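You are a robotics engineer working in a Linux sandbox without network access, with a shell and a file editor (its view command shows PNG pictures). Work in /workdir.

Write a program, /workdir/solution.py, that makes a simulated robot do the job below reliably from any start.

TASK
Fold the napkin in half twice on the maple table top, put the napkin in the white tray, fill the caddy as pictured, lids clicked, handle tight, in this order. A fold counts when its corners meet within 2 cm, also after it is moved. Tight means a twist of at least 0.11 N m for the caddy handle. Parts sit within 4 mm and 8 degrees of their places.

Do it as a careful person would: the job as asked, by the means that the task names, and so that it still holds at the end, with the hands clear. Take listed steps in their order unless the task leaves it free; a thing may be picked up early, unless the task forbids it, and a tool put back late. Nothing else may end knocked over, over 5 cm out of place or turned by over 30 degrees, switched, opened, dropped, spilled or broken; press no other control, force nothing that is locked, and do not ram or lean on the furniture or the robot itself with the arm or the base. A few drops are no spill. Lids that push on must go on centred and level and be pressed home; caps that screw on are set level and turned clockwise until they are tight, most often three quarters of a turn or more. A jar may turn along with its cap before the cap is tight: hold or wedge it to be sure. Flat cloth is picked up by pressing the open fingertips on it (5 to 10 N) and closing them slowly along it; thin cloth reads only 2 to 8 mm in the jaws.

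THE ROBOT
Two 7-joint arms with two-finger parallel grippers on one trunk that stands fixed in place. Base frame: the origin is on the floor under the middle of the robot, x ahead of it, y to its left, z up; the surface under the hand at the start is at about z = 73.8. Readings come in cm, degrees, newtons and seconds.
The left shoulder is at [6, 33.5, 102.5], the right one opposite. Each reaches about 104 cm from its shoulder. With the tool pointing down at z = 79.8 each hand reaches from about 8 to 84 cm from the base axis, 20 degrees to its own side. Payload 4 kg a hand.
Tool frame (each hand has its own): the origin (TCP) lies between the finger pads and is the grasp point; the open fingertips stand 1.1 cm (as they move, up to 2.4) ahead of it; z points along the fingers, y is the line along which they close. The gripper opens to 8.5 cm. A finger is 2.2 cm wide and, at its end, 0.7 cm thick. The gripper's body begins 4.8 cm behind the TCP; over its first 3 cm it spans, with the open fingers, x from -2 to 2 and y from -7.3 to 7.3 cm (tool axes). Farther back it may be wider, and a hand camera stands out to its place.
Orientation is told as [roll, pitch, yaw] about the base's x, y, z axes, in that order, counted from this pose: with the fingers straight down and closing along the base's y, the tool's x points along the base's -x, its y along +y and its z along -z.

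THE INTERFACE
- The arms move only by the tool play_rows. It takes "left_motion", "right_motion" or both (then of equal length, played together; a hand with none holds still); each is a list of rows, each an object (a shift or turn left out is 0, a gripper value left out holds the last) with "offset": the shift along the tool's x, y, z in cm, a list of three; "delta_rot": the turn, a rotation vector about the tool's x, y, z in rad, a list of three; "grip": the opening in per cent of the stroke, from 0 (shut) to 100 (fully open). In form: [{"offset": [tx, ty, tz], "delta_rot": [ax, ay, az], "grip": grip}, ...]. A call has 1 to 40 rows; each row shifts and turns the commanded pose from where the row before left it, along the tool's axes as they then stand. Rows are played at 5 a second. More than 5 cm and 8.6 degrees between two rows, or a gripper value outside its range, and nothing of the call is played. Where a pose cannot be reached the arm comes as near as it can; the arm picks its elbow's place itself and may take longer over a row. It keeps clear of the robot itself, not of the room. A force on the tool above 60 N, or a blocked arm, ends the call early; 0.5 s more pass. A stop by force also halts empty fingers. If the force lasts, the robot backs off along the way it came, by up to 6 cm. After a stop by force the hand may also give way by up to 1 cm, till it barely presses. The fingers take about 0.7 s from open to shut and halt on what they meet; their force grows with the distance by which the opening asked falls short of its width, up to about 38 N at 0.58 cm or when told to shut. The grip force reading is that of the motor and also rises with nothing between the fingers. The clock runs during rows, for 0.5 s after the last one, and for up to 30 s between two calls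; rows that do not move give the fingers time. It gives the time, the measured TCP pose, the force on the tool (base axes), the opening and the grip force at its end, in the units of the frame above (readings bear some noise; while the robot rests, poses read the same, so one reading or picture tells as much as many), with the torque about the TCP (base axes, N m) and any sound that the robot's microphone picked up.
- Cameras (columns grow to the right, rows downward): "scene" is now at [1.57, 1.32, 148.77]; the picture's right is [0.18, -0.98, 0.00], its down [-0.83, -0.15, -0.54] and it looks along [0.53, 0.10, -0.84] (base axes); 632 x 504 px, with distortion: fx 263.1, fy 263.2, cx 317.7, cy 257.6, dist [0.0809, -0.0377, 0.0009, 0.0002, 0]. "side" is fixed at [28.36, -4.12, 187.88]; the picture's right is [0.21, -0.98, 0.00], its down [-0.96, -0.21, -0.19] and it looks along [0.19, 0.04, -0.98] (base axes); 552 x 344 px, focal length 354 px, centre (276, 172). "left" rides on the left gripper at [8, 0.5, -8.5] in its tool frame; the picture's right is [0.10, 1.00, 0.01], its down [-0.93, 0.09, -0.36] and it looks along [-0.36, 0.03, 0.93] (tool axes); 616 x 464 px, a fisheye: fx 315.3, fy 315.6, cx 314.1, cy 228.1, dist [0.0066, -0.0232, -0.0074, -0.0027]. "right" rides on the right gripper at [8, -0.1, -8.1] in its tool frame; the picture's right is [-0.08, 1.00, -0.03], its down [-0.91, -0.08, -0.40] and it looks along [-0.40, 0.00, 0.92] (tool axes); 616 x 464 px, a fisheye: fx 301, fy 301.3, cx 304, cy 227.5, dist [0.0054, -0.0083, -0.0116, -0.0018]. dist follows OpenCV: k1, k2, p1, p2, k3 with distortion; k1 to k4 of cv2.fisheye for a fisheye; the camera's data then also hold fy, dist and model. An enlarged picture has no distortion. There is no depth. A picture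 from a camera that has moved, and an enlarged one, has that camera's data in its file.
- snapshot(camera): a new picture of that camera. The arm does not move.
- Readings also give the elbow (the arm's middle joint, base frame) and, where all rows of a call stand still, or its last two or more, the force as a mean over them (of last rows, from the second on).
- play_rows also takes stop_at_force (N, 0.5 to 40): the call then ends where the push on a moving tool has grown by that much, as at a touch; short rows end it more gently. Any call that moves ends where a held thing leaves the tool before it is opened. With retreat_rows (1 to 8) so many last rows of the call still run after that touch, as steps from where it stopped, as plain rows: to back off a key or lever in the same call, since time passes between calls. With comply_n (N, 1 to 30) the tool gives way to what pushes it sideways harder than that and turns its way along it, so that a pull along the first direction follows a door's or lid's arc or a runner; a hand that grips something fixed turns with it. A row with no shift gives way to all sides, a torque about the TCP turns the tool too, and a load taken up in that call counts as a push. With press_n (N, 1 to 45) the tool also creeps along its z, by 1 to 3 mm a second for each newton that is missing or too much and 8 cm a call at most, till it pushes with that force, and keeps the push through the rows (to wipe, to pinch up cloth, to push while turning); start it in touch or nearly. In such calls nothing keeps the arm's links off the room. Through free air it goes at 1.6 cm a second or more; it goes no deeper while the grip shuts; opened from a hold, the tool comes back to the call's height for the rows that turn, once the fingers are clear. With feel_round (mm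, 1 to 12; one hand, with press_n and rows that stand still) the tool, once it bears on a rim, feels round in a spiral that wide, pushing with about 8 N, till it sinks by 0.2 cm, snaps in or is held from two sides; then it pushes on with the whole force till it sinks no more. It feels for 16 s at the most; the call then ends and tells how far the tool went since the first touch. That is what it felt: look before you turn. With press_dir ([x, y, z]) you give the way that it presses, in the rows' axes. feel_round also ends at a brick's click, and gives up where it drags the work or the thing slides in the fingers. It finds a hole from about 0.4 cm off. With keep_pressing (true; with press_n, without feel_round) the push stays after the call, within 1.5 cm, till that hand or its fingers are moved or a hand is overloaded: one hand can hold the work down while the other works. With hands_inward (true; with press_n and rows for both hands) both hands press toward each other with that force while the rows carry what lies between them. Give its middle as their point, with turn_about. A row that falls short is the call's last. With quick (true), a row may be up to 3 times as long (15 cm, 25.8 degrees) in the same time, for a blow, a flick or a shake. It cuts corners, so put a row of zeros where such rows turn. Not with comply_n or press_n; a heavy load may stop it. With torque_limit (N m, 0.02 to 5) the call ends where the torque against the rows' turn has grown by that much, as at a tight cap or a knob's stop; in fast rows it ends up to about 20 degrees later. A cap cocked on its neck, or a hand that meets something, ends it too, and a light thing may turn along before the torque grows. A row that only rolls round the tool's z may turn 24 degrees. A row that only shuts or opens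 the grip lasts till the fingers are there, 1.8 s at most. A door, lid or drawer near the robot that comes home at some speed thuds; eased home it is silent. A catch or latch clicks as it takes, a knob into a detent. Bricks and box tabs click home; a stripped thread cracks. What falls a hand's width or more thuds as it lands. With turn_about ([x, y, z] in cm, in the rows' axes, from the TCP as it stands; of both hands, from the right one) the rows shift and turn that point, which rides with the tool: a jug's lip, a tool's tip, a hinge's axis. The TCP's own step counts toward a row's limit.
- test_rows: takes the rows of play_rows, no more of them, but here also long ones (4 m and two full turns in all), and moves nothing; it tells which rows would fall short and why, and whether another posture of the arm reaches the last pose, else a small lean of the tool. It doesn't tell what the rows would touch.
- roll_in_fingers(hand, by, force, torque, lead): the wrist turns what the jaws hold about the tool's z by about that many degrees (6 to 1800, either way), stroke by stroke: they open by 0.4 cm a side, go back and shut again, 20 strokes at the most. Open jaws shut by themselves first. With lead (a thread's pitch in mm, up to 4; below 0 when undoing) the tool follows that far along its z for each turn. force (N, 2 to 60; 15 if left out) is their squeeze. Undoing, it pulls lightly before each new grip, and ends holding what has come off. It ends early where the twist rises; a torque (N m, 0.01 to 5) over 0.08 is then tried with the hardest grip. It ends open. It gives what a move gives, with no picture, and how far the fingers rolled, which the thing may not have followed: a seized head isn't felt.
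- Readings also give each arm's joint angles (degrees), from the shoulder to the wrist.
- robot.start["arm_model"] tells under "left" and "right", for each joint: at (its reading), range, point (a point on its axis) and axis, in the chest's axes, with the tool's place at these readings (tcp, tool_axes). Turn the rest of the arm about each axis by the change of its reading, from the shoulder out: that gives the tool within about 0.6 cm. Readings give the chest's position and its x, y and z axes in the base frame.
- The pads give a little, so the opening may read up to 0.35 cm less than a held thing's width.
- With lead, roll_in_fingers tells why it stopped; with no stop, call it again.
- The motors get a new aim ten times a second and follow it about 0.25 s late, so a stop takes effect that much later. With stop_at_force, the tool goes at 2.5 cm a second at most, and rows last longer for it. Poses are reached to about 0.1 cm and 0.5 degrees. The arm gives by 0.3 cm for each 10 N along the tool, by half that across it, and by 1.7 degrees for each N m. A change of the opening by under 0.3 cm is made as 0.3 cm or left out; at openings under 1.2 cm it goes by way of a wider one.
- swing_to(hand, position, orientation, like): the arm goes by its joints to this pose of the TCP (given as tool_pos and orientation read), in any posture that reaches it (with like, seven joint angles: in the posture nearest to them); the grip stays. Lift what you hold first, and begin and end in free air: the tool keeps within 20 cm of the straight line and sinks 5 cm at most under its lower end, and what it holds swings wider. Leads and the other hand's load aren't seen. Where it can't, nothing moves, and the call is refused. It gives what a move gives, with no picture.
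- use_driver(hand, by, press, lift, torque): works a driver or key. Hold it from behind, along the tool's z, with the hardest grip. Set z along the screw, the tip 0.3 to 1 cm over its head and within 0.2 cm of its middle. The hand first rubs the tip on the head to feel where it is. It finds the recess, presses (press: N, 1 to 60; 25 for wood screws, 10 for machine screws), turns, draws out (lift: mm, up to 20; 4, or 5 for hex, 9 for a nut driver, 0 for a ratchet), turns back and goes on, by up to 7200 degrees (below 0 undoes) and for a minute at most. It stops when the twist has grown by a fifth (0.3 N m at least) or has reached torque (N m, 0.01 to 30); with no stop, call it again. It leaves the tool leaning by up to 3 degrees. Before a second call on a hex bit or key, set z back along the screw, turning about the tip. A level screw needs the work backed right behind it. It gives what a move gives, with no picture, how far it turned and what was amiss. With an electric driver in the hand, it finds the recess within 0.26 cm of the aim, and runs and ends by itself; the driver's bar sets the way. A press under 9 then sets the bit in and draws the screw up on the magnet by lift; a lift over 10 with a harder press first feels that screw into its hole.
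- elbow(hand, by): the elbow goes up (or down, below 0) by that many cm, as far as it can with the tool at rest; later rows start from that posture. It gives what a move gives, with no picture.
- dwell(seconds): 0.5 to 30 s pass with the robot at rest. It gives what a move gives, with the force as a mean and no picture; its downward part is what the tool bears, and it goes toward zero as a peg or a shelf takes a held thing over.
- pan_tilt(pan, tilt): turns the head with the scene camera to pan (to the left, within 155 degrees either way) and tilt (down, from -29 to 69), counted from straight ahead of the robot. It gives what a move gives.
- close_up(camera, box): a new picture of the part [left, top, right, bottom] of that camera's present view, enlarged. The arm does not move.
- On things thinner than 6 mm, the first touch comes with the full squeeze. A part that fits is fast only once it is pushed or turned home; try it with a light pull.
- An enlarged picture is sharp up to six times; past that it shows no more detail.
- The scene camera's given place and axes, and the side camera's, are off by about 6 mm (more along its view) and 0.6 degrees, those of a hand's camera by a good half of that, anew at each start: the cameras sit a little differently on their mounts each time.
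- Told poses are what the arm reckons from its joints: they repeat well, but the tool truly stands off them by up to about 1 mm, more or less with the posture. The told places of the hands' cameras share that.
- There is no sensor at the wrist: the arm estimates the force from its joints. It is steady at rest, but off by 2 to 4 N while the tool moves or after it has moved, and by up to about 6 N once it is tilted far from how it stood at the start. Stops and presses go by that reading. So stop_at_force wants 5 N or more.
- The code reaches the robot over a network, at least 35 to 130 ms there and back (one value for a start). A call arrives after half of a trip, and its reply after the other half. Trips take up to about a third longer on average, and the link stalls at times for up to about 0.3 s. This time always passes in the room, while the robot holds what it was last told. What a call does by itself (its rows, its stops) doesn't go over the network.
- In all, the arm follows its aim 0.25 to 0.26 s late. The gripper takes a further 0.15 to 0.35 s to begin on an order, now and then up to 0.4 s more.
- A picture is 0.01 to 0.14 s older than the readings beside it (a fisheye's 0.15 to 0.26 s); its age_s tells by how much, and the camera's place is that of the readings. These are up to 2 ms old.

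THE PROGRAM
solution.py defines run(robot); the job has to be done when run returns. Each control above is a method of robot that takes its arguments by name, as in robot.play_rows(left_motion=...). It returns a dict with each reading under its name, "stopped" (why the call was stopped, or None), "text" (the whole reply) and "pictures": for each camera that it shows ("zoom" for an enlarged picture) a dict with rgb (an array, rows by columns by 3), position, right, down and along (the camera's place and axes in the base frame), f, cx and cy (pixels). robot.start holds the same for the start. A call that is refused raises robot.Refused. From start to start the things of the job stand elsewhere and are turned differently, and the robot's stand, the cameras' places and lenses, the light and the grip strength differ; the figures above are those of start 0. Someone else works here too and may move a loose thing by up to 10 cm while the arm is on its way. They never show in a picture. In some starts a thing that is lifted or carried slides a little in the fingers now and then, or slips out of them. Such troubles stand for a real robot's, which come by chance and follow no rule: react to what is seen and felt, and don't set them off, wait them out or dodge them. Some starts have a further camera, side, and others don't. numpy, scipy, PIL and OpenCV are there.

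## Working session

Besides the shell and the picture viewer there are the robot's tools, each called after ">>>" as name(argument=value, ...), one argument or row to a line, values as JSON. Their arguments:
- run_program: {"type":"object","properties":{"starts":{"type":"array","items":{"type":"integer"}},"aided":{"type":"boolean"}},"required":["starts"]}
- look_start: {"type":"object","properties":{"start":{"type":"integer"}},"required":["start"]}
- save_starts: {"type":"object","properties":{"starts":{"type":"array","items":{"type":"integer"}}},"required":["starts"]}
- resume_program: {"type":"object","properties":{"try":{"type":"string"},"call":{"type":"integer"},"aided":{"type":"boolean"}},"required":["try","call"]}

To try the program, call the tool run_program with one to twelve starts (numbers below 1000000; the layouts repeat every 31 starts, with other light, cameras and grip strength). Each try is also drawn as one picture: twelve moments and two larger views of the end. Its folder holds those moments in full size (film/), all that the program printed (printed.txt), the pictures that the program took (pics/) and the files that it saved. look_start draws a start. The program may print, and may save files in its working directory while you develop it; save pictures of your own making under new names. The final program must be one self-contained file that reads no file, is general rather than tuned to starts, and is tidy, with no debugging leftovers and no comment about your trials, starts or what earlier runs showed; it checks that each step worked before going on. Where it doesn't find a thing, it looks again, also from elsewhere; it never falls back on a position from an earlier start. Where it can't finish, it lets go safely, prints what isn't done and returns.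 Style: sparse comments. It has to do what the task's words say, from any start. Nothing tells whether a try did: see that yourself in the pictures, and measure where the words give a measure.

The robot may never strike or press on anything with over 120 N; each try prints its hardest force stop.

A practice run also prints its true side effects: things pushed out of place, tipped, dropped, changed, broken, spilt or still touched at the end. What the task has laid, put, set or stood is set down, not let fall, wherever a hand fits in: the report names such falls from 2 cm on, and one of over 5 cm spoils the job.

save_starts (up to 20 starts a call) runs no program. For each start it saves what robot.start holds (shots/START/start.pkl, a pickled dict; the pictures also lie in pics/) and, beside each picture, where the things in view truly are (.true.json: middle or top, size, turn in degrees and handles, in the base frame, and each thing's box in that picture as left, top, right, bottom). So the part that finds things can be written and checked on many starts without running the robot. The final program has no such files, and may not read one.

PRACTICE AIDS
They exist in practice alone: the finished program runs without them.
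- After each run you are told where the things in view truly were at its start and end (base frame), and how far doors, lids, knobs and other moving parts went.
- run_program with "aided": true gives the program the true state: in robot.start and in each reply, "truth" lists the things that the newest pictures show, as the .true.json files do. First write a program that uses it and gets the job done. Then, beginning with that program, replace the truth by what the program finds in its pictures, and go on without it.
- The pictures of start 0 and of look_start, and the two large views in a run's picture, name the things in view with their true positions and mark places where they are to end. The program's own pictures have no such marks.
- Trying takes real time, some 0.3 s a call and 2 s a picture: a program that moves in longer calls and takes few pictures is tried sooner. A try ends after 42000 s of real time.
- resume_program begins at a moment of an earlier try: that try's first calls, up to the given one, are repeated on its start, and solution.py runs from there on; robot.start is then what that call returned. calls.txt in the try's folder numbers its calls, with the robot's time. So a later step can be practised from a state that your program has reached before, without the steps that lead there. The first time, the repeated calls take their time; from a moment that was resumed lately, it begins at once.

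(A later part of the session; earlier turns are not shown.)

View /workdir/pics/m.png

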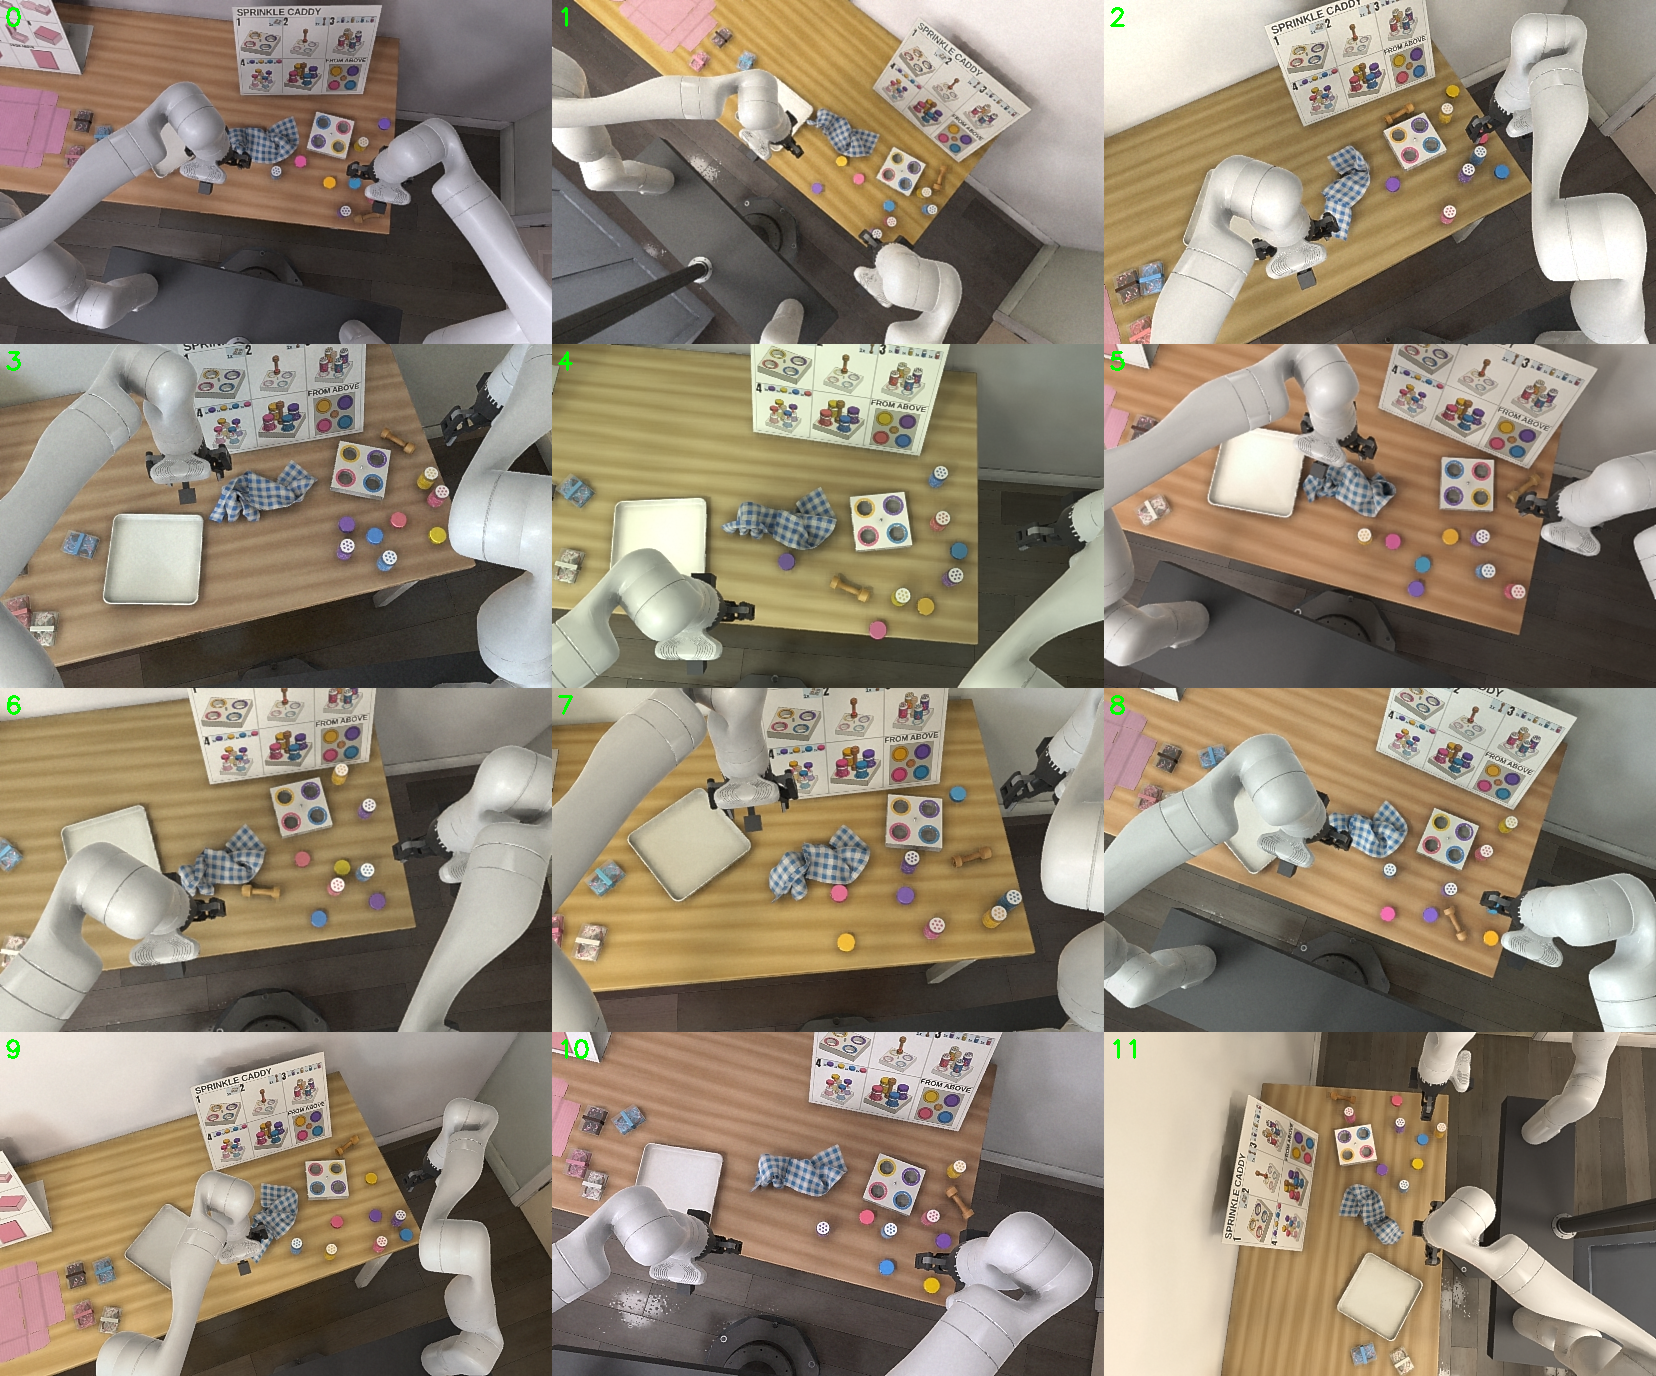

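```bash
cd /workdir; cat > tools_list.py <<'E'
import json,glob,pickle,sys
for s in range(13,31):
    th={}
    for f in glob.glob(f'shots/{s}/pics/*.true.json'):
        for t in json.load(open(f))['things']: th[t['name']]=t
    d=pickle.load(open(f'shots/{s}/start.pkl','rb'))
    n=th['napkin']
    print(s, 'side' in d['pictures'], d['left_tool_pos'], d['right_tool_pos'])
    print('   napkin',n['centre'],'open',n['lies_open'],'own',n['own_corners'])
    tr=th.get('tray',{})
    print('   table',th['maple table top']['top'],th['maple table top']['yaw'], 'tray', tr.get('top'), tr.get('yaw'))
    print('   ', ' | '.join(f"{k.replace('sprinkle ','').replace('shaker ','')} {t['centre'][:2]}" + (f" {t['yaw']:.0f}/{t['tilt']}" if 'caddy' in k or t['tilt'] else '') for k,t in th.items() if k not in('napkin','maple table top','tray','white tray') and 'centre' in t))
E
python3 tools_list.py; grep -h -o '{"name": "caddy leaflet[^}]*}' shots/*/pics/000_scene.true.json | head -3;  cat shots/*/pics/*.true.json | grep -o '"name": "[^"]*"' | sort | uniq -c
python3 -c "
import pickle,cv2,numpy as np
ims=[]
for s in range(12,31):
    d=pickle.load(open(f'shots/{s}/start.pkl','rb'))
    im=d['pictures']['side']['rgb'][:,:,::-1].copy() if 'side' in d['pictures'] else np.zeros((344,552,3),np.uint8)
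    im=cv2.resize(im,(460,286))
    cv2.putText(im,str(s),(5,25),0,0.8,(0,255,0),2)
    ims.append(im)
ims.append(ims[-1]*0)
cv2.imwrite('pics/m.png',np.vstack([np.hstack(ims[i:i+4]) for i in range(0,20,4)]))
"
```

```text
13 True [37.6, -1.18, 104.96] [41.03, -49.89, 108.64]
   napkin [63.8, -14.0, 75.9] open 0.2 own [[58.7, -1.3, 75.5], [57.7, -9.7, 73.6], [72.3, -22.2, 73.6], [61.8, -13.2, 80.7]]
   table [74.1, 27.7, 73.5] -96.0 tray [62.7, 20.3, 73.9] -118.0
    caddy [60.3, -31.7] -85/0 | pink shaker [41.5, -27.6] | blue shaker [62.2, -46.5] | yellow shaker [43.6, -46.0] | purple shaker [45.1, -32.2] | pink lid [34.1, -49.8] | blue lid [38.1, -37.0] | yellow lid [54.1, -50.8] | purple lid [56.9, -43.7] | caddy handle [69.2, -40.5] 52/90
14 True [54.33, 0.09, 107.59] [49.9, -56.3, 100.32]
   napkin [66.9, -11.5, 75.4] open 0.23 own [[63.3, 0.6, 73.9], [60.5, -7.8, 73.6], [77.6, -22.3, 73.1], [62.7, -8.1, 75.9]]
   table [85.1, 27.9, 73.1] -97.0 tray [80.6, 12.8, 73.5] -103.0
    caddy [72.2, -33.7] -34/0 | pink shaker [71.6, -48.4] | blue shaker [57.8, -39.7] | yellow shaker [60.1, -14.9] | purple shaker [77.6, -47.3] | pink lid [49.5, -18.4] | blue lid [46.3, -45.8] | yellow lid [53.9, -48.9] | purple lid [45.6, -33.1] | caddy handle [62.3, -47.5] -121/90
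15 True [44.68, 11.27, 107.77] [48.15, -25.37, 106.47]
   napkin [68.8, 1.8, 76.1] open 0.22 own [[61.7, 13.1, 75.3], [64.6, 4.6, 74.2], [72.8, -1.6, 76.3], [64.2, 6.8, 75.0]]
   table [79.4, 41.4, 74.1] -87.0 tray [74.5, 33.8, 74.5] -102.0
    caddy [74.8, -18.7] -90/0 | pink shaker [80.6, -32.5] | blue shaker [58.5, -39.1] | yellow shaker [62.6, -22.9] | purple shaker [57.2, -31.8] | pink lid [52.8, -28.8] | blue lid [51.5, -6.8] | yellow lid [61.8, -16.0] | purple lid [76.2, -36.3] | caddy handle [69.6, -34.9] 85/90
16 True [54.06, 5.92, 106.33] [44.88, -43.78, 104.54]
   napkin [55.7, -2.0, 75.9] open 0.23 own [[46.0, 6.4, 74.7], [49.7, -2.0, 73.7], [69.5, -4.3, 73.7], [52.5, -1.9, 75.1]]
   table [69.9, 35.9, 73.6] -91.0 tray [61.4, 28.6, 74.0] -77.0
    caddy [60.8, -32.4] -86/0 | pink shaker [39.3, -43.0] | blue shaker [42.6, -30.2] | yellow shaker [75.8, -36.0] | purple shaker [49.5, -34.0] | pink lid [38.9, -22.0] | blue lid [71.2, -43.2] | yellow lid [36.7, -33.9] | purple lid [65.1, -43.4] | caddy handle [45.4, -40.8] -132/90
17 True [44.77, 10.34, 104.48] [42.57, -33.82, 108.18]
   napkin [57.1, 2.0, 76.0] open 0.24 own [[47.2, 8.8, 75.3], [51.8, 3.3, 74.3], [69.9, -3.5, 74.9], [53.5, 3.7, 75.6]]
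   table [67.6, 37.4, 74.3] -90.0 tray [53.9, 24.6, 74.7] -81.0
    caddy [62.5, -21.9] 179/0 | pink shaker [43.7, -6.3] | blue shaker [50.3, -26.5] | yellow shaker [36.4, -38.7] | purple shaker [47.3, -12.1] | pink lid [44.8, -36.2] | blue lid [55.1, -37.4] | yellow lid [61.0, -34.9] | purple lid [43.2, -25.1] | caddy handle [70.9, -40.4] 50/90
18 True [53.68, 8.18, 99.02] [51.34, -34.83, 99.74]
   napkin [69.7, 5.4, 75.3] open 0.2 own [[58.7, 11.1, 73.1], [64.6, 7.0, 73.1], [82.7, 4.0, 73.1], [65.9, 6.9, 79.8]]
   table [76.7, 42.1, 73.0] -86.0 tray [73.1, 31.5, 73.4] -75.0
    caddy [72.9, -18.5] -173/0 | pink shaker [77.6, -38.3] | blue shaker [55.4, -32.6] | yellow shaker [84.3, -34.8] | purple shaker [69.7, -34.8] | pink lid [59.4, -10.1] | blue lid [51.7, -16.4] | yellow lid [61.8, -23.5] | purple lid [50.1, -25.7] | caddy handle [57.2, -20.8] -149/90
19 True [53.24, 10.98, 99.92] [54.88, -30.34, 97.54]
   napkin [70.9, 3.8, 75.0] open 0.22 own [[67.7, 14.3, 73.1], [67.5, 6.3, 73.1], [66.0, -1.9, 76.1], [66.6, 7.0, 73.1]]
   table [84.7, 39.8, 73.1] -94.0 tray [69.4, 33.7, 73.5] -78.0
    caddy [75.4, -19.9] -97/0 | pink shaker [70.1, -40.0] | blue shaker [60.2, -25.9] | yellow shaker [82.4, -38.8] | purple shaker [66.1, -35.7] | pink lid [50.4, -16.9] | blue lid [56.4, -34.6] | yellow lid [75.4, -30.2] | purple lid [63.3, -0.3] | caddy handle [62.9, -14.0] -71/90
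20 True [53.58, 8.88, 102.13] [52.13, -32.55, 99.2]
   napkin [69.8, 2.5, 77.1] open 0.22 own [[66.6, 15.5, 76.1], [66.4, 4.3, 74.7], [80.7, -4.5, 74.7], [66.6, 4.8, 78.8]]
   table [79.5, 38.0, 74.6] -92.0 tray [61.0, 30.9, 75.0] -68.0
    caddy [70.2, -24.5] -90/0 | pink shaker [59.3, -19.5] | blue shaker [53.7, -3.4] | yellow shaker [54.2, -24.1] | purple shaker [65.0, -41.9] | pink lid [46.1, -19.5] | blue lid [58.1, -31.1] | yellow lid [60.4, -13.1] | purple lid [49.8, -33.3] | caddy handle [82.6, -43.1] 33/90
21 True [44.14, 12.92, 108.1] [50.15, -20.78, 102.69]
   napkin [56.8, 9.1, 75.7] open 0.25 own [[45.9, 16.4, 73.9], [49.0, 11.6, 73.6], [71.5, 1.7, 73.6], [52.4, 9.0, 77.3]]
   table [61.8, 46.8, 73.6] -84.0 tray [57.6, 36.7, 74.0] -88.0
    caddy [62.1, -15.8] -87/0 | pink shaker [40.7, -21.1] | blue shaker [38.2, -14.4] | yellow shaker [50.5, -33.7] | purple shaker [80.8, -25.0] | pink lid [40.4, -28.8] | blue lid [46.1, 1.0] | yellow lid [50.4, -18.7] | purple lid [45.1, -8.1] | caddy handle [67.1, -30.2] -148/90
22 True [45.03, 60.28, 105.9] [51.93, -44.94, 96.17]
   napkin [53.5, 55.5, 76.2] open 0.19 own [[40.2, 59.1, 75.5], [48.0, 52.6, 74.1], [63.6, 58.4, 74.1], [53.5, 52.3, 79.5]]
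   table [30.8, 85.3, 74.0] -43.0 tray [33.9, 77.5, 74.4] -31.0
    caddy [75.0, 35.0] 18/0 | pink shaker [61.9, 29.0] | blue shaker [63.4, 13.0] | yellow shaker [66.4, 19.2] | purple shaker [79.8, 21.7] | pink lid [58.0, 21.4] | blue lid [89.2, 31.9] | yellow lid [53.6, 40.4] | purple lid [44.7, 37.8] | caddy handle [74.0, 13.7] -34/90 | caddy leaflet [80.7, 64.5] -50/0
23 True [53.66, 8.44, 100.99] [43.26, -32.93, 106.2]
   napkin [51.7, 3.1, 77.3] open 0.22 own [[49.9, 15.8, 75.9], [48.2, 5.3, 74.9], [61.0, -6.8, 74.9], [48.2, 4.1, 77.0]]
   table [62.0, 36.8, 74.8] -92.0 tray [56.8, 26.5, 75.2] -103.0
    caddy [53.8, -25.2] -103/0 | pink shaker [56.5, -41.6] | blue shaker [33.9, -20.4] | yellow shaker [32.9, -26.3] | purple shaker [28.8, -17.4] | pink lid [49.4, -44.8] | blue lid [37.6, -39.7] | yellow lid [39.2, -23.4] | purple lid [44.1, -4.6] | caddy handle [46.6, -33.9] 124/90 | caddy leaflet [73.3, -17.3] -94/0
24 True [52.77, 13.0, 101.81] [51.89, -26.57, 101.62]
   napkin [58.0, 10.9, 75.4] open 0.22 own [[52.0, 20.5, 73.3], [53.7, 14.5, 73.3], [68.7, 3.1, 73.3], [53.9, 12.9, 75.7]]
   table [73.3, 47.5, 73.2] -92.0 tray [62.5, 39.2, 73.6] -108.0
    caddy [62.0, -13.5] -110/0 | pink shaker [53.9, -2.2] | blue shaker [56.0, -31.3] | yellow shaker [47.9, -18.3] | purple shaker [39.2, -25.8] | pink lid [46.5, 0.3] | blue lid [50.4, 4.8] | yellow lid [49.1, -9.5] | purple lid [70.0, -31.3] | caddy handle [73.6, -21.2] 78/90
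25 True [51.85, 16.34, 103.09] [50.42, -37.25, 100.75]
   napkin [69.4, 0.8, 76.4] open 0.24 own [[61.2, 11.2, 76.5], [64.7, 2.5, 74.4], [81.5, -6.9, 74.4], [66.6, 1.4, 74.6]]
   table [74.7, 38.1, 74.3] -88.0 tray [57.7, 28.6, 74.7] -103.0
    caddy [69.8, -22.6] -88/0 | pink shaker [58.1, -33.7] | blue shaker [74.8, -35.1] | yellow shaker [56.5, -19.1] | purple shaker [63.5, -42.0] | pink lid [54.5, -39.3] | blue lid [49.3, -6.8] | yellow lid [46.8, -27.5] | purple lid [46.4, -13.9] | caddy handle [88.5, -41.1] -16/90 | white pack [56.5, 47.1]
26 True [37.65, 1.4, 100.85] [47.19, -38.77, 108.77]
   napkin [61.5, -9.5, 77.2] open 0.23 own [[56.3, 2.7, 76.2], [55.6, -6.9, 74.8], [71.4, -22.2, 74.8], [56.5, -4.5, 80.2]]
   table [76.7, 33.3, 74.7] -93.0 tray [59.7, 21.1, 75.1] -96.0
    caddy [69.1, -32.5] 28/0 | pink shaker [45.2, -10.5] | blue shaker [70.8, -46.5] | yellow shaker [59.7, -44.2] | purple shaker [48.3, -26.3] | pink lid [42.5, -45.6] | blue lid [49.3, -45.2] | yellow lid [54.1, -34.1] | purple lid [52.2, -12.1] | caddy handle [44.6, -32.4] 10/90
27 True [50.45, 20.18, 100.83] [51.66, -27.71, 102.8]
   napkin [55.1, 15.4, 77.1] open 0.18 own [[44.9, 22.5, 75.4], [51.0, 14.7, 74.9], [67.1, 13.2, 74.9], [52.3, 15.9, 79.0]]
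   table [65.4, 52.3, 74.8] -88.0 tray [49.8, 44.9, 75.2] -105.0
    caddy [64.3, -8.5] -106/0 | pink shaker [46.5, -4.4] | blue shaker [69.1, -21.7] | yellow shaker [48.7, -21.9] | purple shaker [36.8, -24.5] | pink lid [40.5, 9.6] | blue lid [50.9, -13.1] | yellow lid [39.0, -29.6] | purple lid [36.7, -8.8] | caddy handle [61.3, -28.6] -6/90 | caddy leaflet [86.1, -6.4] -84/0
28 True [44.82, 10.22, 103.05] [45.04, -30.34, 105.47]
   napkin [72.0, -1.1, 76.0] open 0.21 own [[66.5, 11.5, 76.7], [64.9, 3.0, 74.3], [83.9, -9.4, 74.0], [70.1, 1.6, 76.9]]
   table [79.0, 38.5, 74.0] -89.0 tray [79.4, 33.3, 74.4] -127.0
    caddy [76.1, -24.5] -72/0 | pink shaker [54.3, -26.3] | blue shaker [59.7, -40.0] | yellow shaker [76.8, -36.1] | purple shaker [50.5, -3.3] | pink lid [52.3, -34.6] | blue lid [58.5, -29.7] | yellow lid [49.2, -19.2] | purple lid [53.6, 1.2] | caddy handle [72.1, -38.3] 138/90
29 True [44.86, 10.28, 107.63] [50.17, -37.61, 104.49]
   napkin [48.3, 6.0, 76.9] open 0.21 own [[44.6, 18.7, 76.2], [42.5, 8.9, 74.8], [57.5, -2.0, 74.8], [43.6, 9.2, 79.1]]
   table [60.6, 42.9, 74.8] -93.0 tray [55.7, 34.8, 75.2] -122.0
    caddy [51.9, -22.0] -96/0 | pink shaker [33.8, -16.0] | blue shaker [39.4, -23.1] | yellow shaker [27.3, 1.8] | purple shaker [41.0, -36.0] | pink lid [37.1, 4.9] | blue lid [55.6, -33.0] | yellow lid [34.6, -10.1] | purple lid [30.5, -22.2] | caddy handle [29.9, -31.8] 25/90 | caddy leaflet [75.0, -10.0] -91/0
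30 True [43.27, 45.41, 106.37] [52.04, -44.92, 106.11]
   napkin [50.8, 47.1, 75.7] open 0.24 own [[40.6, 48.2, 73.6], [46.3, 45.5, 73.6], [64.8, 47.0, 73.6], [46.3, 44.9, 73.6]]
   table [32.9, 80.8, 73.5] -47.0 tray [34.7, 68.3, 73.9] -26.0
    caddy [72.6, 34.2] -56/0 | pink shaker [59.9, 29.0] | blue shaker [61.3, 22.6] | yellow shaker [54.8, 12.1] | purple shaker [40.5, 35.0] | pink lid [66.0, 5.3] | blue lid [42.0, 27.7] | yellow lid [55.9, 20.0] | purple lid [63.5, 13.8] | caddy handle [80.2, 24.0] -154/90
{"name": "caddy leaflet", "centre": [86.6, 12.1, 88.1], "size": [42.0, 19.3, 26.5], "yaw": -71.0, "tilt": 0, "foot_top_z": [74.8, 101.3], "box": [273, 84, 407, 193]}
{"name": "caddy leaflet", "centre": [80.7, 64.5, 87.3], "size": [42.0, 19.3, 26.5], "yaw": -50.0, "tilt": 0, "foot_top_z": [74.0, 100.5], "box": [250, 183, 344, 252]}
{"name": "caddy leaflet", "centre": [73.3, -17.3, 88.1], "size": [42.0, 19.3, 26.5], "yaw": -94.0, "tilt": 0, "foot_top_z": [74.8, 101.4], "box": [275, 94, 439, 213]}
      4 "name": "blue pack"
    124 "name": "blue shaker lid"
    124 "name": "blue sprinkle shaker"
    124 "name": "caddy handle"
     32 "name": "caddy leaflet"
    124 "name": "maple table top"
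    124 "name": "napkin"
    124 "name": "pink shaker lid"
    124 "name": "pink sprinkle shaker"
    124 "name": "purple shaker lid"
    124 "name": "purple sprinkle shaker"
    124 "name": "sprinkle caddy"
    124 "name": "tray"
      8 "name": "white pack"
    112 "name": "white tray"
    124 "name": "yellow shaker lid"
    124 "name": "yellow sprinkle shaker"
```

View /workdir/pics/m.png

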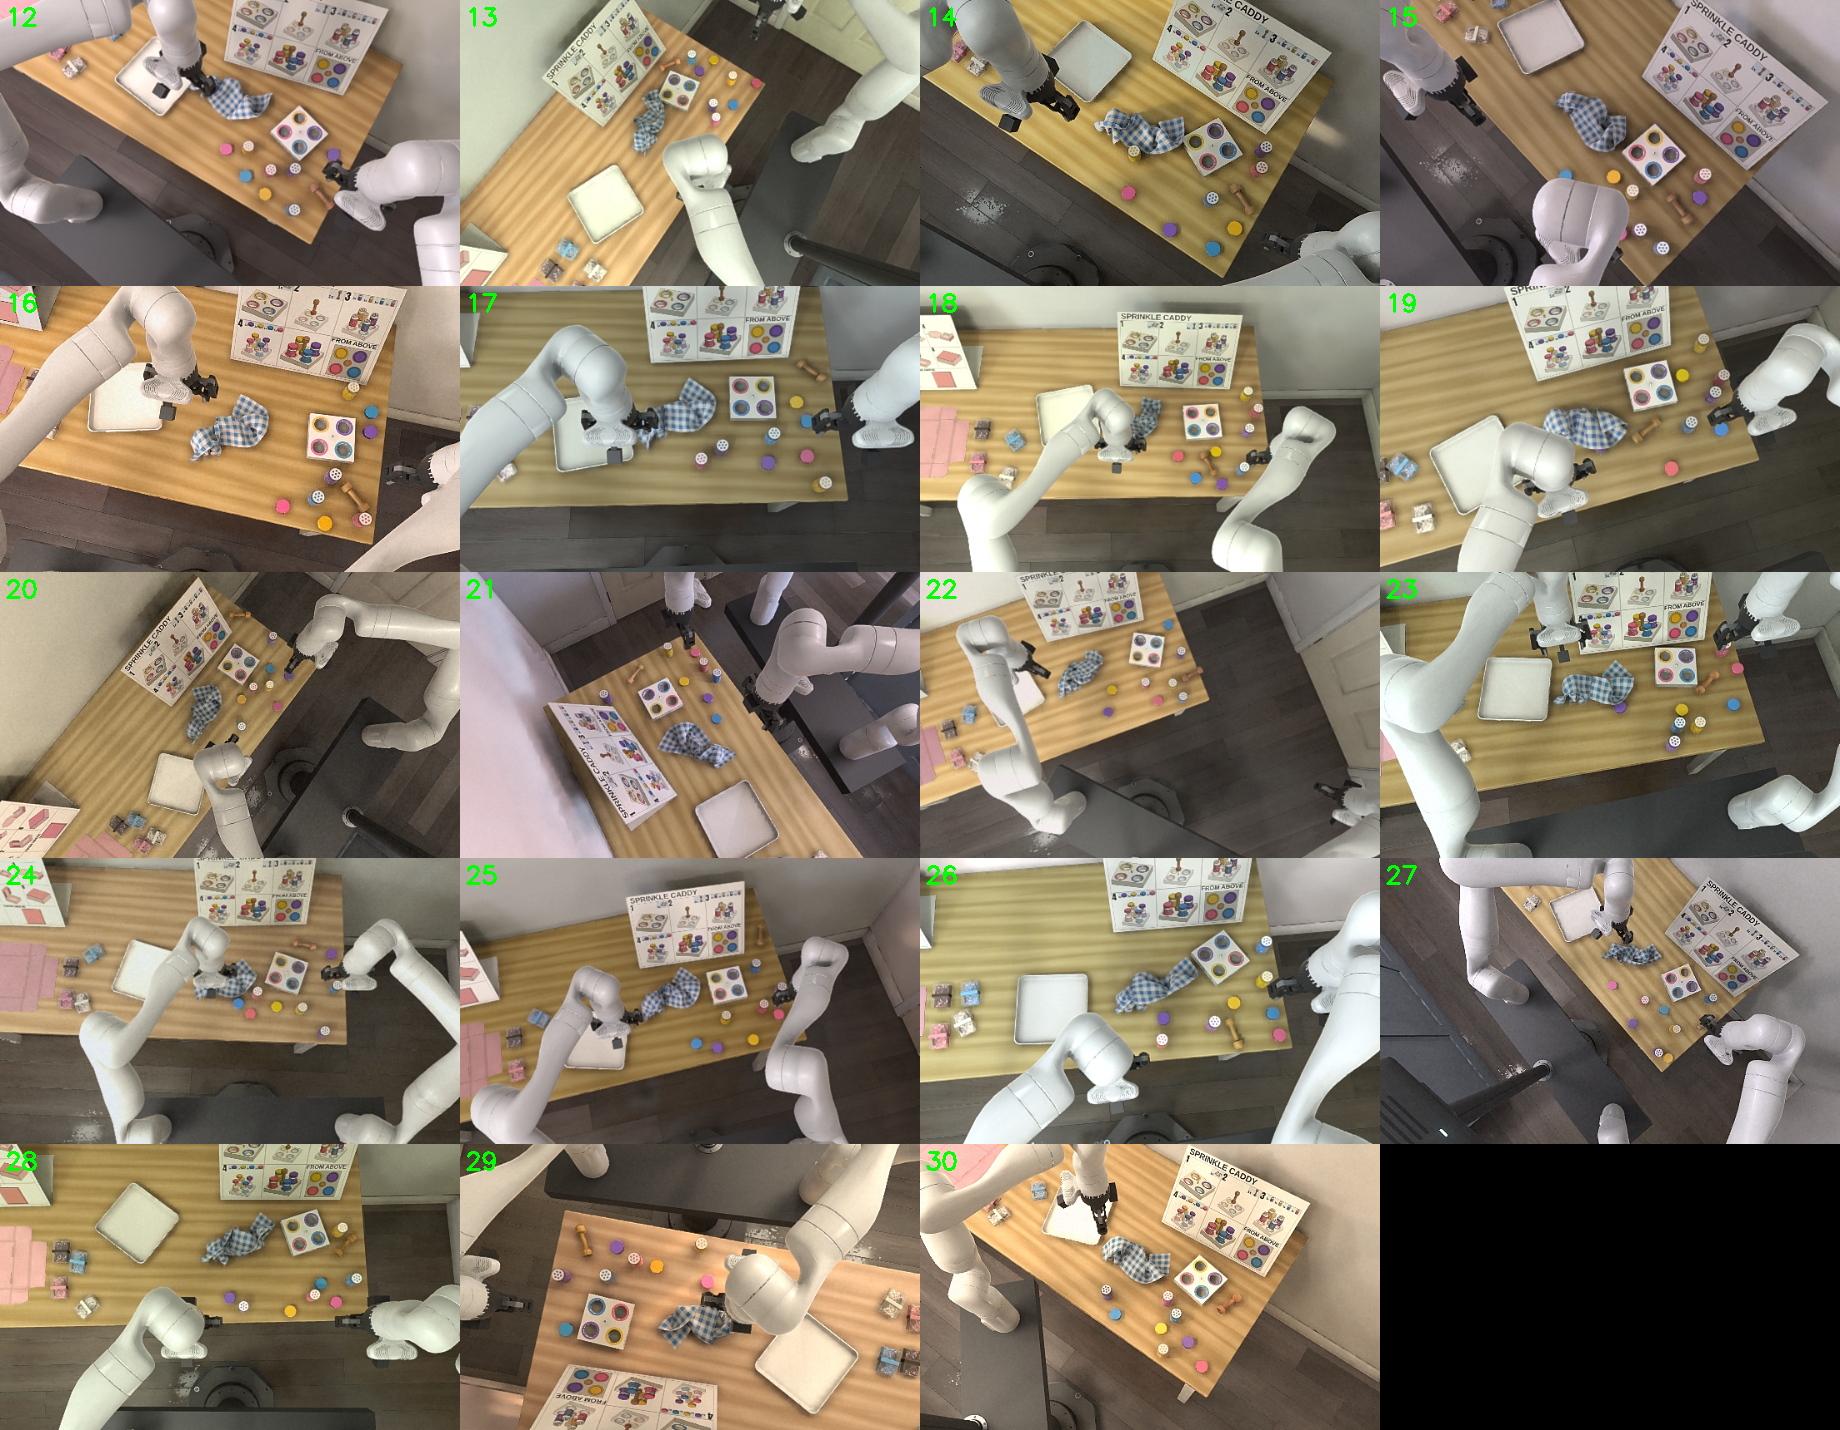

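```bash
mkdir -p /workdir/dev; cd /workdir; cat > dev/base0.py <<'E'
import time, pickle, os
import numpy as np, cv2
from scipy.spatial.transform import Rotation as Rot
R0 = np.diag([-1., 1., -1.])
def rpy2R(o): return Rot.from_euler('xyz', o, degrees=True).as_matrix() @ R0
def R2rpy(R): return Rot.from_matrix(R @ R0).as_euler('xyz', degrees=True)
class Bot:
    def __init__(s, robot):
        s.r = robot; s.st = dict(robot.start); s.n = 0
    def call(s, name, **kw):
        t=time.time()
        out = getattr(s.r, name)(**kw)
        s.st.update({k: v for k, v in out.items()})
        print('  call', name, 'real %.1f'%(time.time()-t), 't', out.get('time_s'), out.get('stopped'), list(out.get('pictures',{}).keys()))
        return out
    def pose(s, h): return np.array(s.st[h + '_tool_pos']), rpy2R(s.st[h + '_orientation'])
    def rows(s, h, p, R=None, grip=None, step=4.5, astep=8., n=None):
        p0, Ra = s.pose(h)
        if R is None: R = Ra
        p = np.array(p, float)
        rv = Rot.from_matrix(Ra.T @ R).as_rotvec()
        if n is None: n = int(max(1, np.ceil(np.linalg.norm(p - p0) / step), np.ceil(np.degrees(np.linalg.norm(rv)) / astep)))
        rows = []; Rc = Ra
        for i in range(n):
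            row = {'offset': (Rc.T @ (p - p0) / n).tolist(), 'delta_rot': (rv / n).tolist()}
            if grip is not None: row['grip'] = grip
            rows.append(row); Rc = Rc @ Rot.from_rotvec(rv / n).as_matrix()
        return rows
    def move(s, h, p, R=None, grip=None, step=4.5, **kw):
        return s.call('play_rows', **{h + '_motion': s.rows(h, p, R, grip, step)}, **kw)
    def grip(s, h, g): return s.call('play_rows', **{h + '_motion': [{'grip': g}]})
    def truth(s, name):
        for t in s.st['truth']:
            if t['name'] == name: return t
E
cat dev/base0.py > solution.py; cat >> solution.py <<'E'
def run(robot):
    b = Bot(robot)
    print(os.getcwd(), os.listdir('.'), os.path.exists('/workdir/dev'), os.cpu_count())
    print([a for a in dir(robot) if not a.startswith('_')])
    print(type(robot.start['truth']))
    T = robot.start['truth']
    if isinstance(T, dict): print(T.keys())
    o = b.move('left', [40, 45, 110])
    print(o['text']); print(o.keys())
    o = b.move('right', [40, -45, 110])
    o = b.call('pan_tilt', pan=0, tilt=45)
    print(o['text'])
    o = b.call('snapshot', camera='scene')
    print(o['text'], o.keys())
    o = b.call('close_up', camera='scene', box=[290, 130, 430, 240])
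    print(o['text'], {k:(v if k!='rgb' else v.shape) for k,v in o['pictures']['zoom'].items()})
    o = b.call('close_up', camera='scene', box=[235, 250, 345, 338])
    o = b.call('close_up', camera='side', box=[225, 0, 390, 100])
    o = b.move('right', [44, -31, 86])
    o = b.call('snapshot', camera='right')
    o = b.call('close_up', camera='right', box=[200, 120, 420, 290])
    o = b.move('right', [67, -15, 88])
    o = b.call('snapshot', camera='right')
    o = b.call('close_up', camera='right', box=[200, 120, 420, 290])
    o = b.move('left', [60, 9, 98])
    o = b.call('snapshot', camera='left')
    o = b.call('close_up', camera='left', box=[160, 100, 460, 330])
E
```

```text
(no output)
```

>>> run_program(
  starts=[0],
  aided=true,
)

```text
start 0: the program ran to its end; ended at 16 s after 16 calls; force stops 0; side effects: none; picture: runs/003_start0/film.png
truly, at the start (base frame, cm): napkin middle [58.8, 9.7, 75.5], its own corners [[51.7, 19.1, 73.9], [52.2, 12.8, 74.0], [70.7, -1.1, 73.8], [52.4, 11.7, 75.3]], 29% lying open; maple table top top [65.0, 47.8, 73.8], turned -85.0 degrees; tray top [54.9, 37.4, 74.2], turned -43.0 degrees; sprinkle caddy middle [66.1, -14.7, 75.6], turned 87.0 degrees; pink sprinkle shaker middle [48.4, -32.0, 76.8], turned -78.0 degrees; blue sprinkle shaker middle [49.6, 0.3, 76.8], turned 144.0 degrees; yellow sprinkle shaker middle [64.6, -24.9, 76.8], turned 72.0 degrees; purple sprinkle shaker middle [41.8, -23.1, 76.8], turned -140.0 degrees; pink shaker lid middle [55.4, -6.7, 74.5], turned -41.0 degrees; blue shaker lid middle [52.1, -25.4, 74.5], turned -132.0 degrees; yellow shaker lid middle [50.4, -17.3, 74.5], turned -33.0 degrees; purple shaker lid middle [74.0, -31.8, 74.5], turned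 -22.0 degrees; caddy handle middle [42.2, -31.2, 75.2], turned -63.0 degrees; white tray middle [54.9, 37.4, 74.8], turned -43.0 degrees
truly, at the end (base frame, cm): napkin middle [58.8, 9.7, 75.5], its own corners [[51.7, 19.1, 73.9], [52.2, 12.8, 74.0], [70.7, -1.1, 73.8], [52.4, 11.7, 75.3]], 29% lying open; maple table top top [65.0, 47.8, 73.8], turned -85.0 degrees; tray top [54.9, 37.4, 74.2], turned -43.0 degrees; sprinkle caddy middle [66.1, -14.7, 75.6], turned 87.0 degrees; pink sprinkle shaker middle [48.4, -32.0, 76.8], turned -78.0 degrees; blue sprinkle shaker middle [49.6, 0.3, 76.8], turned 144.0 degrees; yellow sprinkle shaker middle [64.6, -24.9, 76.8], turned 72.0 degrees; purple sprinkle shaker middle [41.8, -23.1, 76.8], turned -140.0 degrees; pink shaker lid middle [55.4, -6.7, 74.5], turned -41.0 degrees; blue shaker lid middle [52.1, -25.4, 74.5], turned -132.0 degrees; yellow shaker lid middle [50.4, -17.3, 74.5], turned -33.0 degrees; purple shaker lid middle [74.0, -31.8, 74.5], turned -22.0 degrees; caddy handle middle [42.2, -31.2, 75.2], turned -63.0 degrees; caddy leaflet middle [88.1, -0.4, 87.0], turned -77.0 degrees; white tray middle [54.9, 37.4, 74.8], turned -43.0 degrees
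, 89.3, 32.5, 78.7, 138.6]
right_elbow: [25.58, -45.69, 137.52]
left joints allow a turn about the tool's z of: [40.0, -360.0]
chest position: [-0.0, -0.0, 102.49]
chest axes: [[1.0, 0.0, 0.0001], [0.0, 1.0, 0.0001], [-0.0001, -0.0001, 1.0]]
head pan, tilt: [10.4, 57.2]
dict_keys(['stopped', 'text', 'time_s', 'left_tool_pos', 'left_orientation', 'left_force', 'left_ft_torque', 'left_finger_gap', 'left_gripper_force', 'left_joint angles', 'left_elbow', 'right_tool_pos', 'right_orientation', 'right_force', 'right_ft_torque', 'right_finger_gap', 'right_gripper_force', 'right_joint angles', 'right_elbow', "left joints allow a turn about the tool's z of", 'chest position', 'chest axes', 'head pan, tilt', 'truth', 'pictures'])
  call play_rows real 1.6 t 5.2 None []
  call pan_tilt real 1.0 t 6.4 None []
time_s: 6.4
left_tool_pos: [40.02, 44.99, 110.04]
left_orientation: [0.0, -0.1, 0.1]
left_force: [0.9, 1.1, 1.3]
left_ft_torque: [-0.22, 0.04, -0.09]
left_finger_gap: 8.53
left_gripper_force: 0.1
left_joint angles: [-75.9, 22.2, -80.6, 88.0, 22.0, 88.2, 175.3]
left_elbow: [8.7, 48.12, 141.69]
right_tool_pos: [40.05, -44.93, 110.05]
right_orientation: [0.1, -0.2, -0.1]
right_force: [-0.8, 1.3, -0.4]
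right_ft_torque: [-0.14, -0.14, -0.01]
right_finger_gap: 8.53
right_gripper_force: 0.1
right_joint angles: [-76.0, 31.8, -93.9, 87.9, 31.7, 93.7, 163.7]
right_elbow: [10.0, -54.3, 138.59]
chest position: [0.01, 0.01, 102.49]
chest axes: [[1.0, 0.0, 0.0], [0.0, 1.0, 0.0], [0.0, 0.0, 1.0]]
head pan, tilt: [-0.1, 44.9]
  call snapshot real 0.6 t None None ['scene']
taken dict_keys(['stopped', 'text', 'taken', 'truth', 'pictures'])
  call close_up real 0.4 t None None ['zoom']
4.56 times; it has an f, cx and cy of its own {'position': array([ 2.9500e+00, -1.0000e-02,  1.5048e+02]), 'right': array([-0.0014, -1.    ,  0.    ]), 'down': array([-0.7062,  0.001 , -0.708 ]), 'along': array([ 0.708 , -0.001 , -0.7062]), 'f': 1200.8, 'cx': 126.1, 'cy': 578.2, 'age_s': 0.043, 'rgb': (504, 632, 3)}
  call close_up real 0.4 t None None ['zoom']
  call close_up real 0.3 t None None ['zoom']
  call play_rows real 1.7 t 9.8 None []
  call snapshot real 0.7 t None None ['right']
  call close_up real 0.6 t None None ['zoom']
  call play_rows real 1.2 t 12.0 None []
  call snapshot real 0.8 t None None ['right']
  call close_up real 0.6 t None None ['zoom']
  call play_rows real 2.2 t 15.7 None []
  call snapshot real 0.7 t None None ['left']
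  call close_up real 0.6 t None None ['zoom']
```

```bash
cd /workdir; ls runs runs/003_start0 runs/003_start0/*/; head -c 1500 runs/003_start0/printed.txt; cat runs/003_start0/calls.txt | cut -c1-200
```

```text
runs:
003_start0

runs/003_start0:
calls.txt
film
film.png
pics
printed.txt
solution.py

runs/003_start0/film/:
00_0s.png
01_0s.png
02_5s.png
03_5s.png
04_5s.png
05_7s.png
06_7s.png
07_12s.png
08_12s.png
09_12s.png
10_16s.png
11_16s.png

runs/003_start0/pics/:
000_left.json
000_left.png
000_right.json
000_right.png
000_scene.json
000_scene.png
000_side.json
000_side.png
005_scene.json
005_scene.png
006_zoom.json
006_zoom.png
007_zoom.json
007_zoom.png
008_zoom.json
008_zoom.png
010_right.json
010_right.png
011_zoom.json
011_zoom.png
014_right.json
014_right.png
015_zoom.json
015_zoom.png
017_left.json
017_left.png
018_zoom.json
018_zoom.png
/workdir/runs/003_start0 ['.link', 'solution.py', 'printed.txt', 'pics'] True 2
['Refused', 'start']
<class 'list'>
  call play_rows real 1.6 t 2.6 None []
time_s: 2.6
left_tool_pos: [39.97, 45.0, 110.06]
left_orientation: [-0.2, -0.3, 0.0]
left_force: [0.0, 0.2, 2.5]
left_ft_torque: [-0.13, -0.13, 0.08]
left_finger_gap: 8.53
left_gripper_force: 0.1
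left_joint angles: [-76.4, 22.3, -81.0, 88.1, 21.9, 88.1, 175.4]
left_elbow: [8.6, 48.2, 141.59]
right_tool_pos: [48.48, -24.8, 100.76]
right_orientation: [0.2, -0.1, -0.2]
right_force: [0.2, -0.3, 0.1]
right_ft_torque: [0.03, 0.02, 0.03]
right_finger_gap: 8.53
right_gripper_force: 0.0
right_joint angles: [-30.6, 34.5, -68.8, 89.3, 32.5, 78.7, 138.6]
right_elbow: [25.58, -45.69, 137.52]
left joints allow a turn about the tool's z of: [40.0, -360.0]
chest position: [-0.0, -0.0, 102.49]
chest axes: [[1.0, 0.0, 0.0001], [0.0, 1.0, 0.0001], [-0.0001, -0.0001, 1.0]]
head pan, tilt: [10.4, 57.2]
dict_keys(['stopped', 'text', 'time_s', 'left_tool_pos', 'left_orientation', 'left_force', 'left_ft_torque', 'left_finger_gap', 'left_gripper_force', 'left_joint angles', 'left_elbow', 'right_tool_pos', 'right_orientation', 'right_force', 'right_ft_torque', 'right_finger_gap', 'right_gripper_force', 'right_joint angles', 'right_elbow', "left joints allow a turn about the tool's z of", 'chest position', 'chest axes', 'head pan, tilt', 'truth', 'pictures'])
  call play_rows real 1.6 t 5.2 None []
  call pan_tilt real 1.0 t 6.4 None []
time_s: 6.4
1 2.6 s play_rows
2 5.2 s play_rows
3 6.4 s pan_tilt
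4 6.6 s snapshot
5 6.7 s close_up
6 6.8 s close_up
7 7.0 s close_up
8 9.8 s play_rows
9 9.9 s snapshot
10 10.0 s close_up
11 12.0 s play_rows
12 12.2 s snapshot
13 12.3 s close_up
14 15.7 s play_rows
15 15.8 s snapshot
16 15.9 s close_up
```

```bash
cd /workdir; cat > dev/mont.py <<'E'
import sys,cv2,numpy as np,os
# usage: mont.py out cols width files...
out,cols,w=sys.argv[1],int(sys.argv[2]),int(sys.argv[3])
ims=[]
for f in sys.argv[4:]:
    im=cv2.imread(f)
    if im is None: continue
    h=int(w*im.shape[0]/im.shape[1])
    im=cv2.resize(im,(w,h),interpolation=cv2.INTER_AREA if w<im.shape[1] else cv2.INTER_CUBIC)
    parts=f.split('/')
    lab=(parts[1] if parts[0]=='runs' else '')+' '+os.path.basename(f)[:-4]
    cv2.putText(im,lab,(3,14),0,0.45,(0,0,0),3);cv2.putText(im,lab,(3,14),0,0.45,(0,255,0),1)
    ims.append(im)
H=max(i.shape[0] for i in ims)
ims=[np.pad(i,((0,H-i.shape[0]),(0,0),(0,0))) for i in ims]
while len(ims)%cols: ims.append(ims[0]*0)
cv2.imwrite(out,np.vstack([np.hstack(ims[i:i+cols]) for i in range(0,len(ims),cols)]))
E
python3 dev/mont.py pics/m.png 3 620 runs/003_start0/pics/00[5-8]*.png runs/003_start0/pics/01[1458]*.png runs/003_start0/pics/017*.png
```

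```text
(no output)
```

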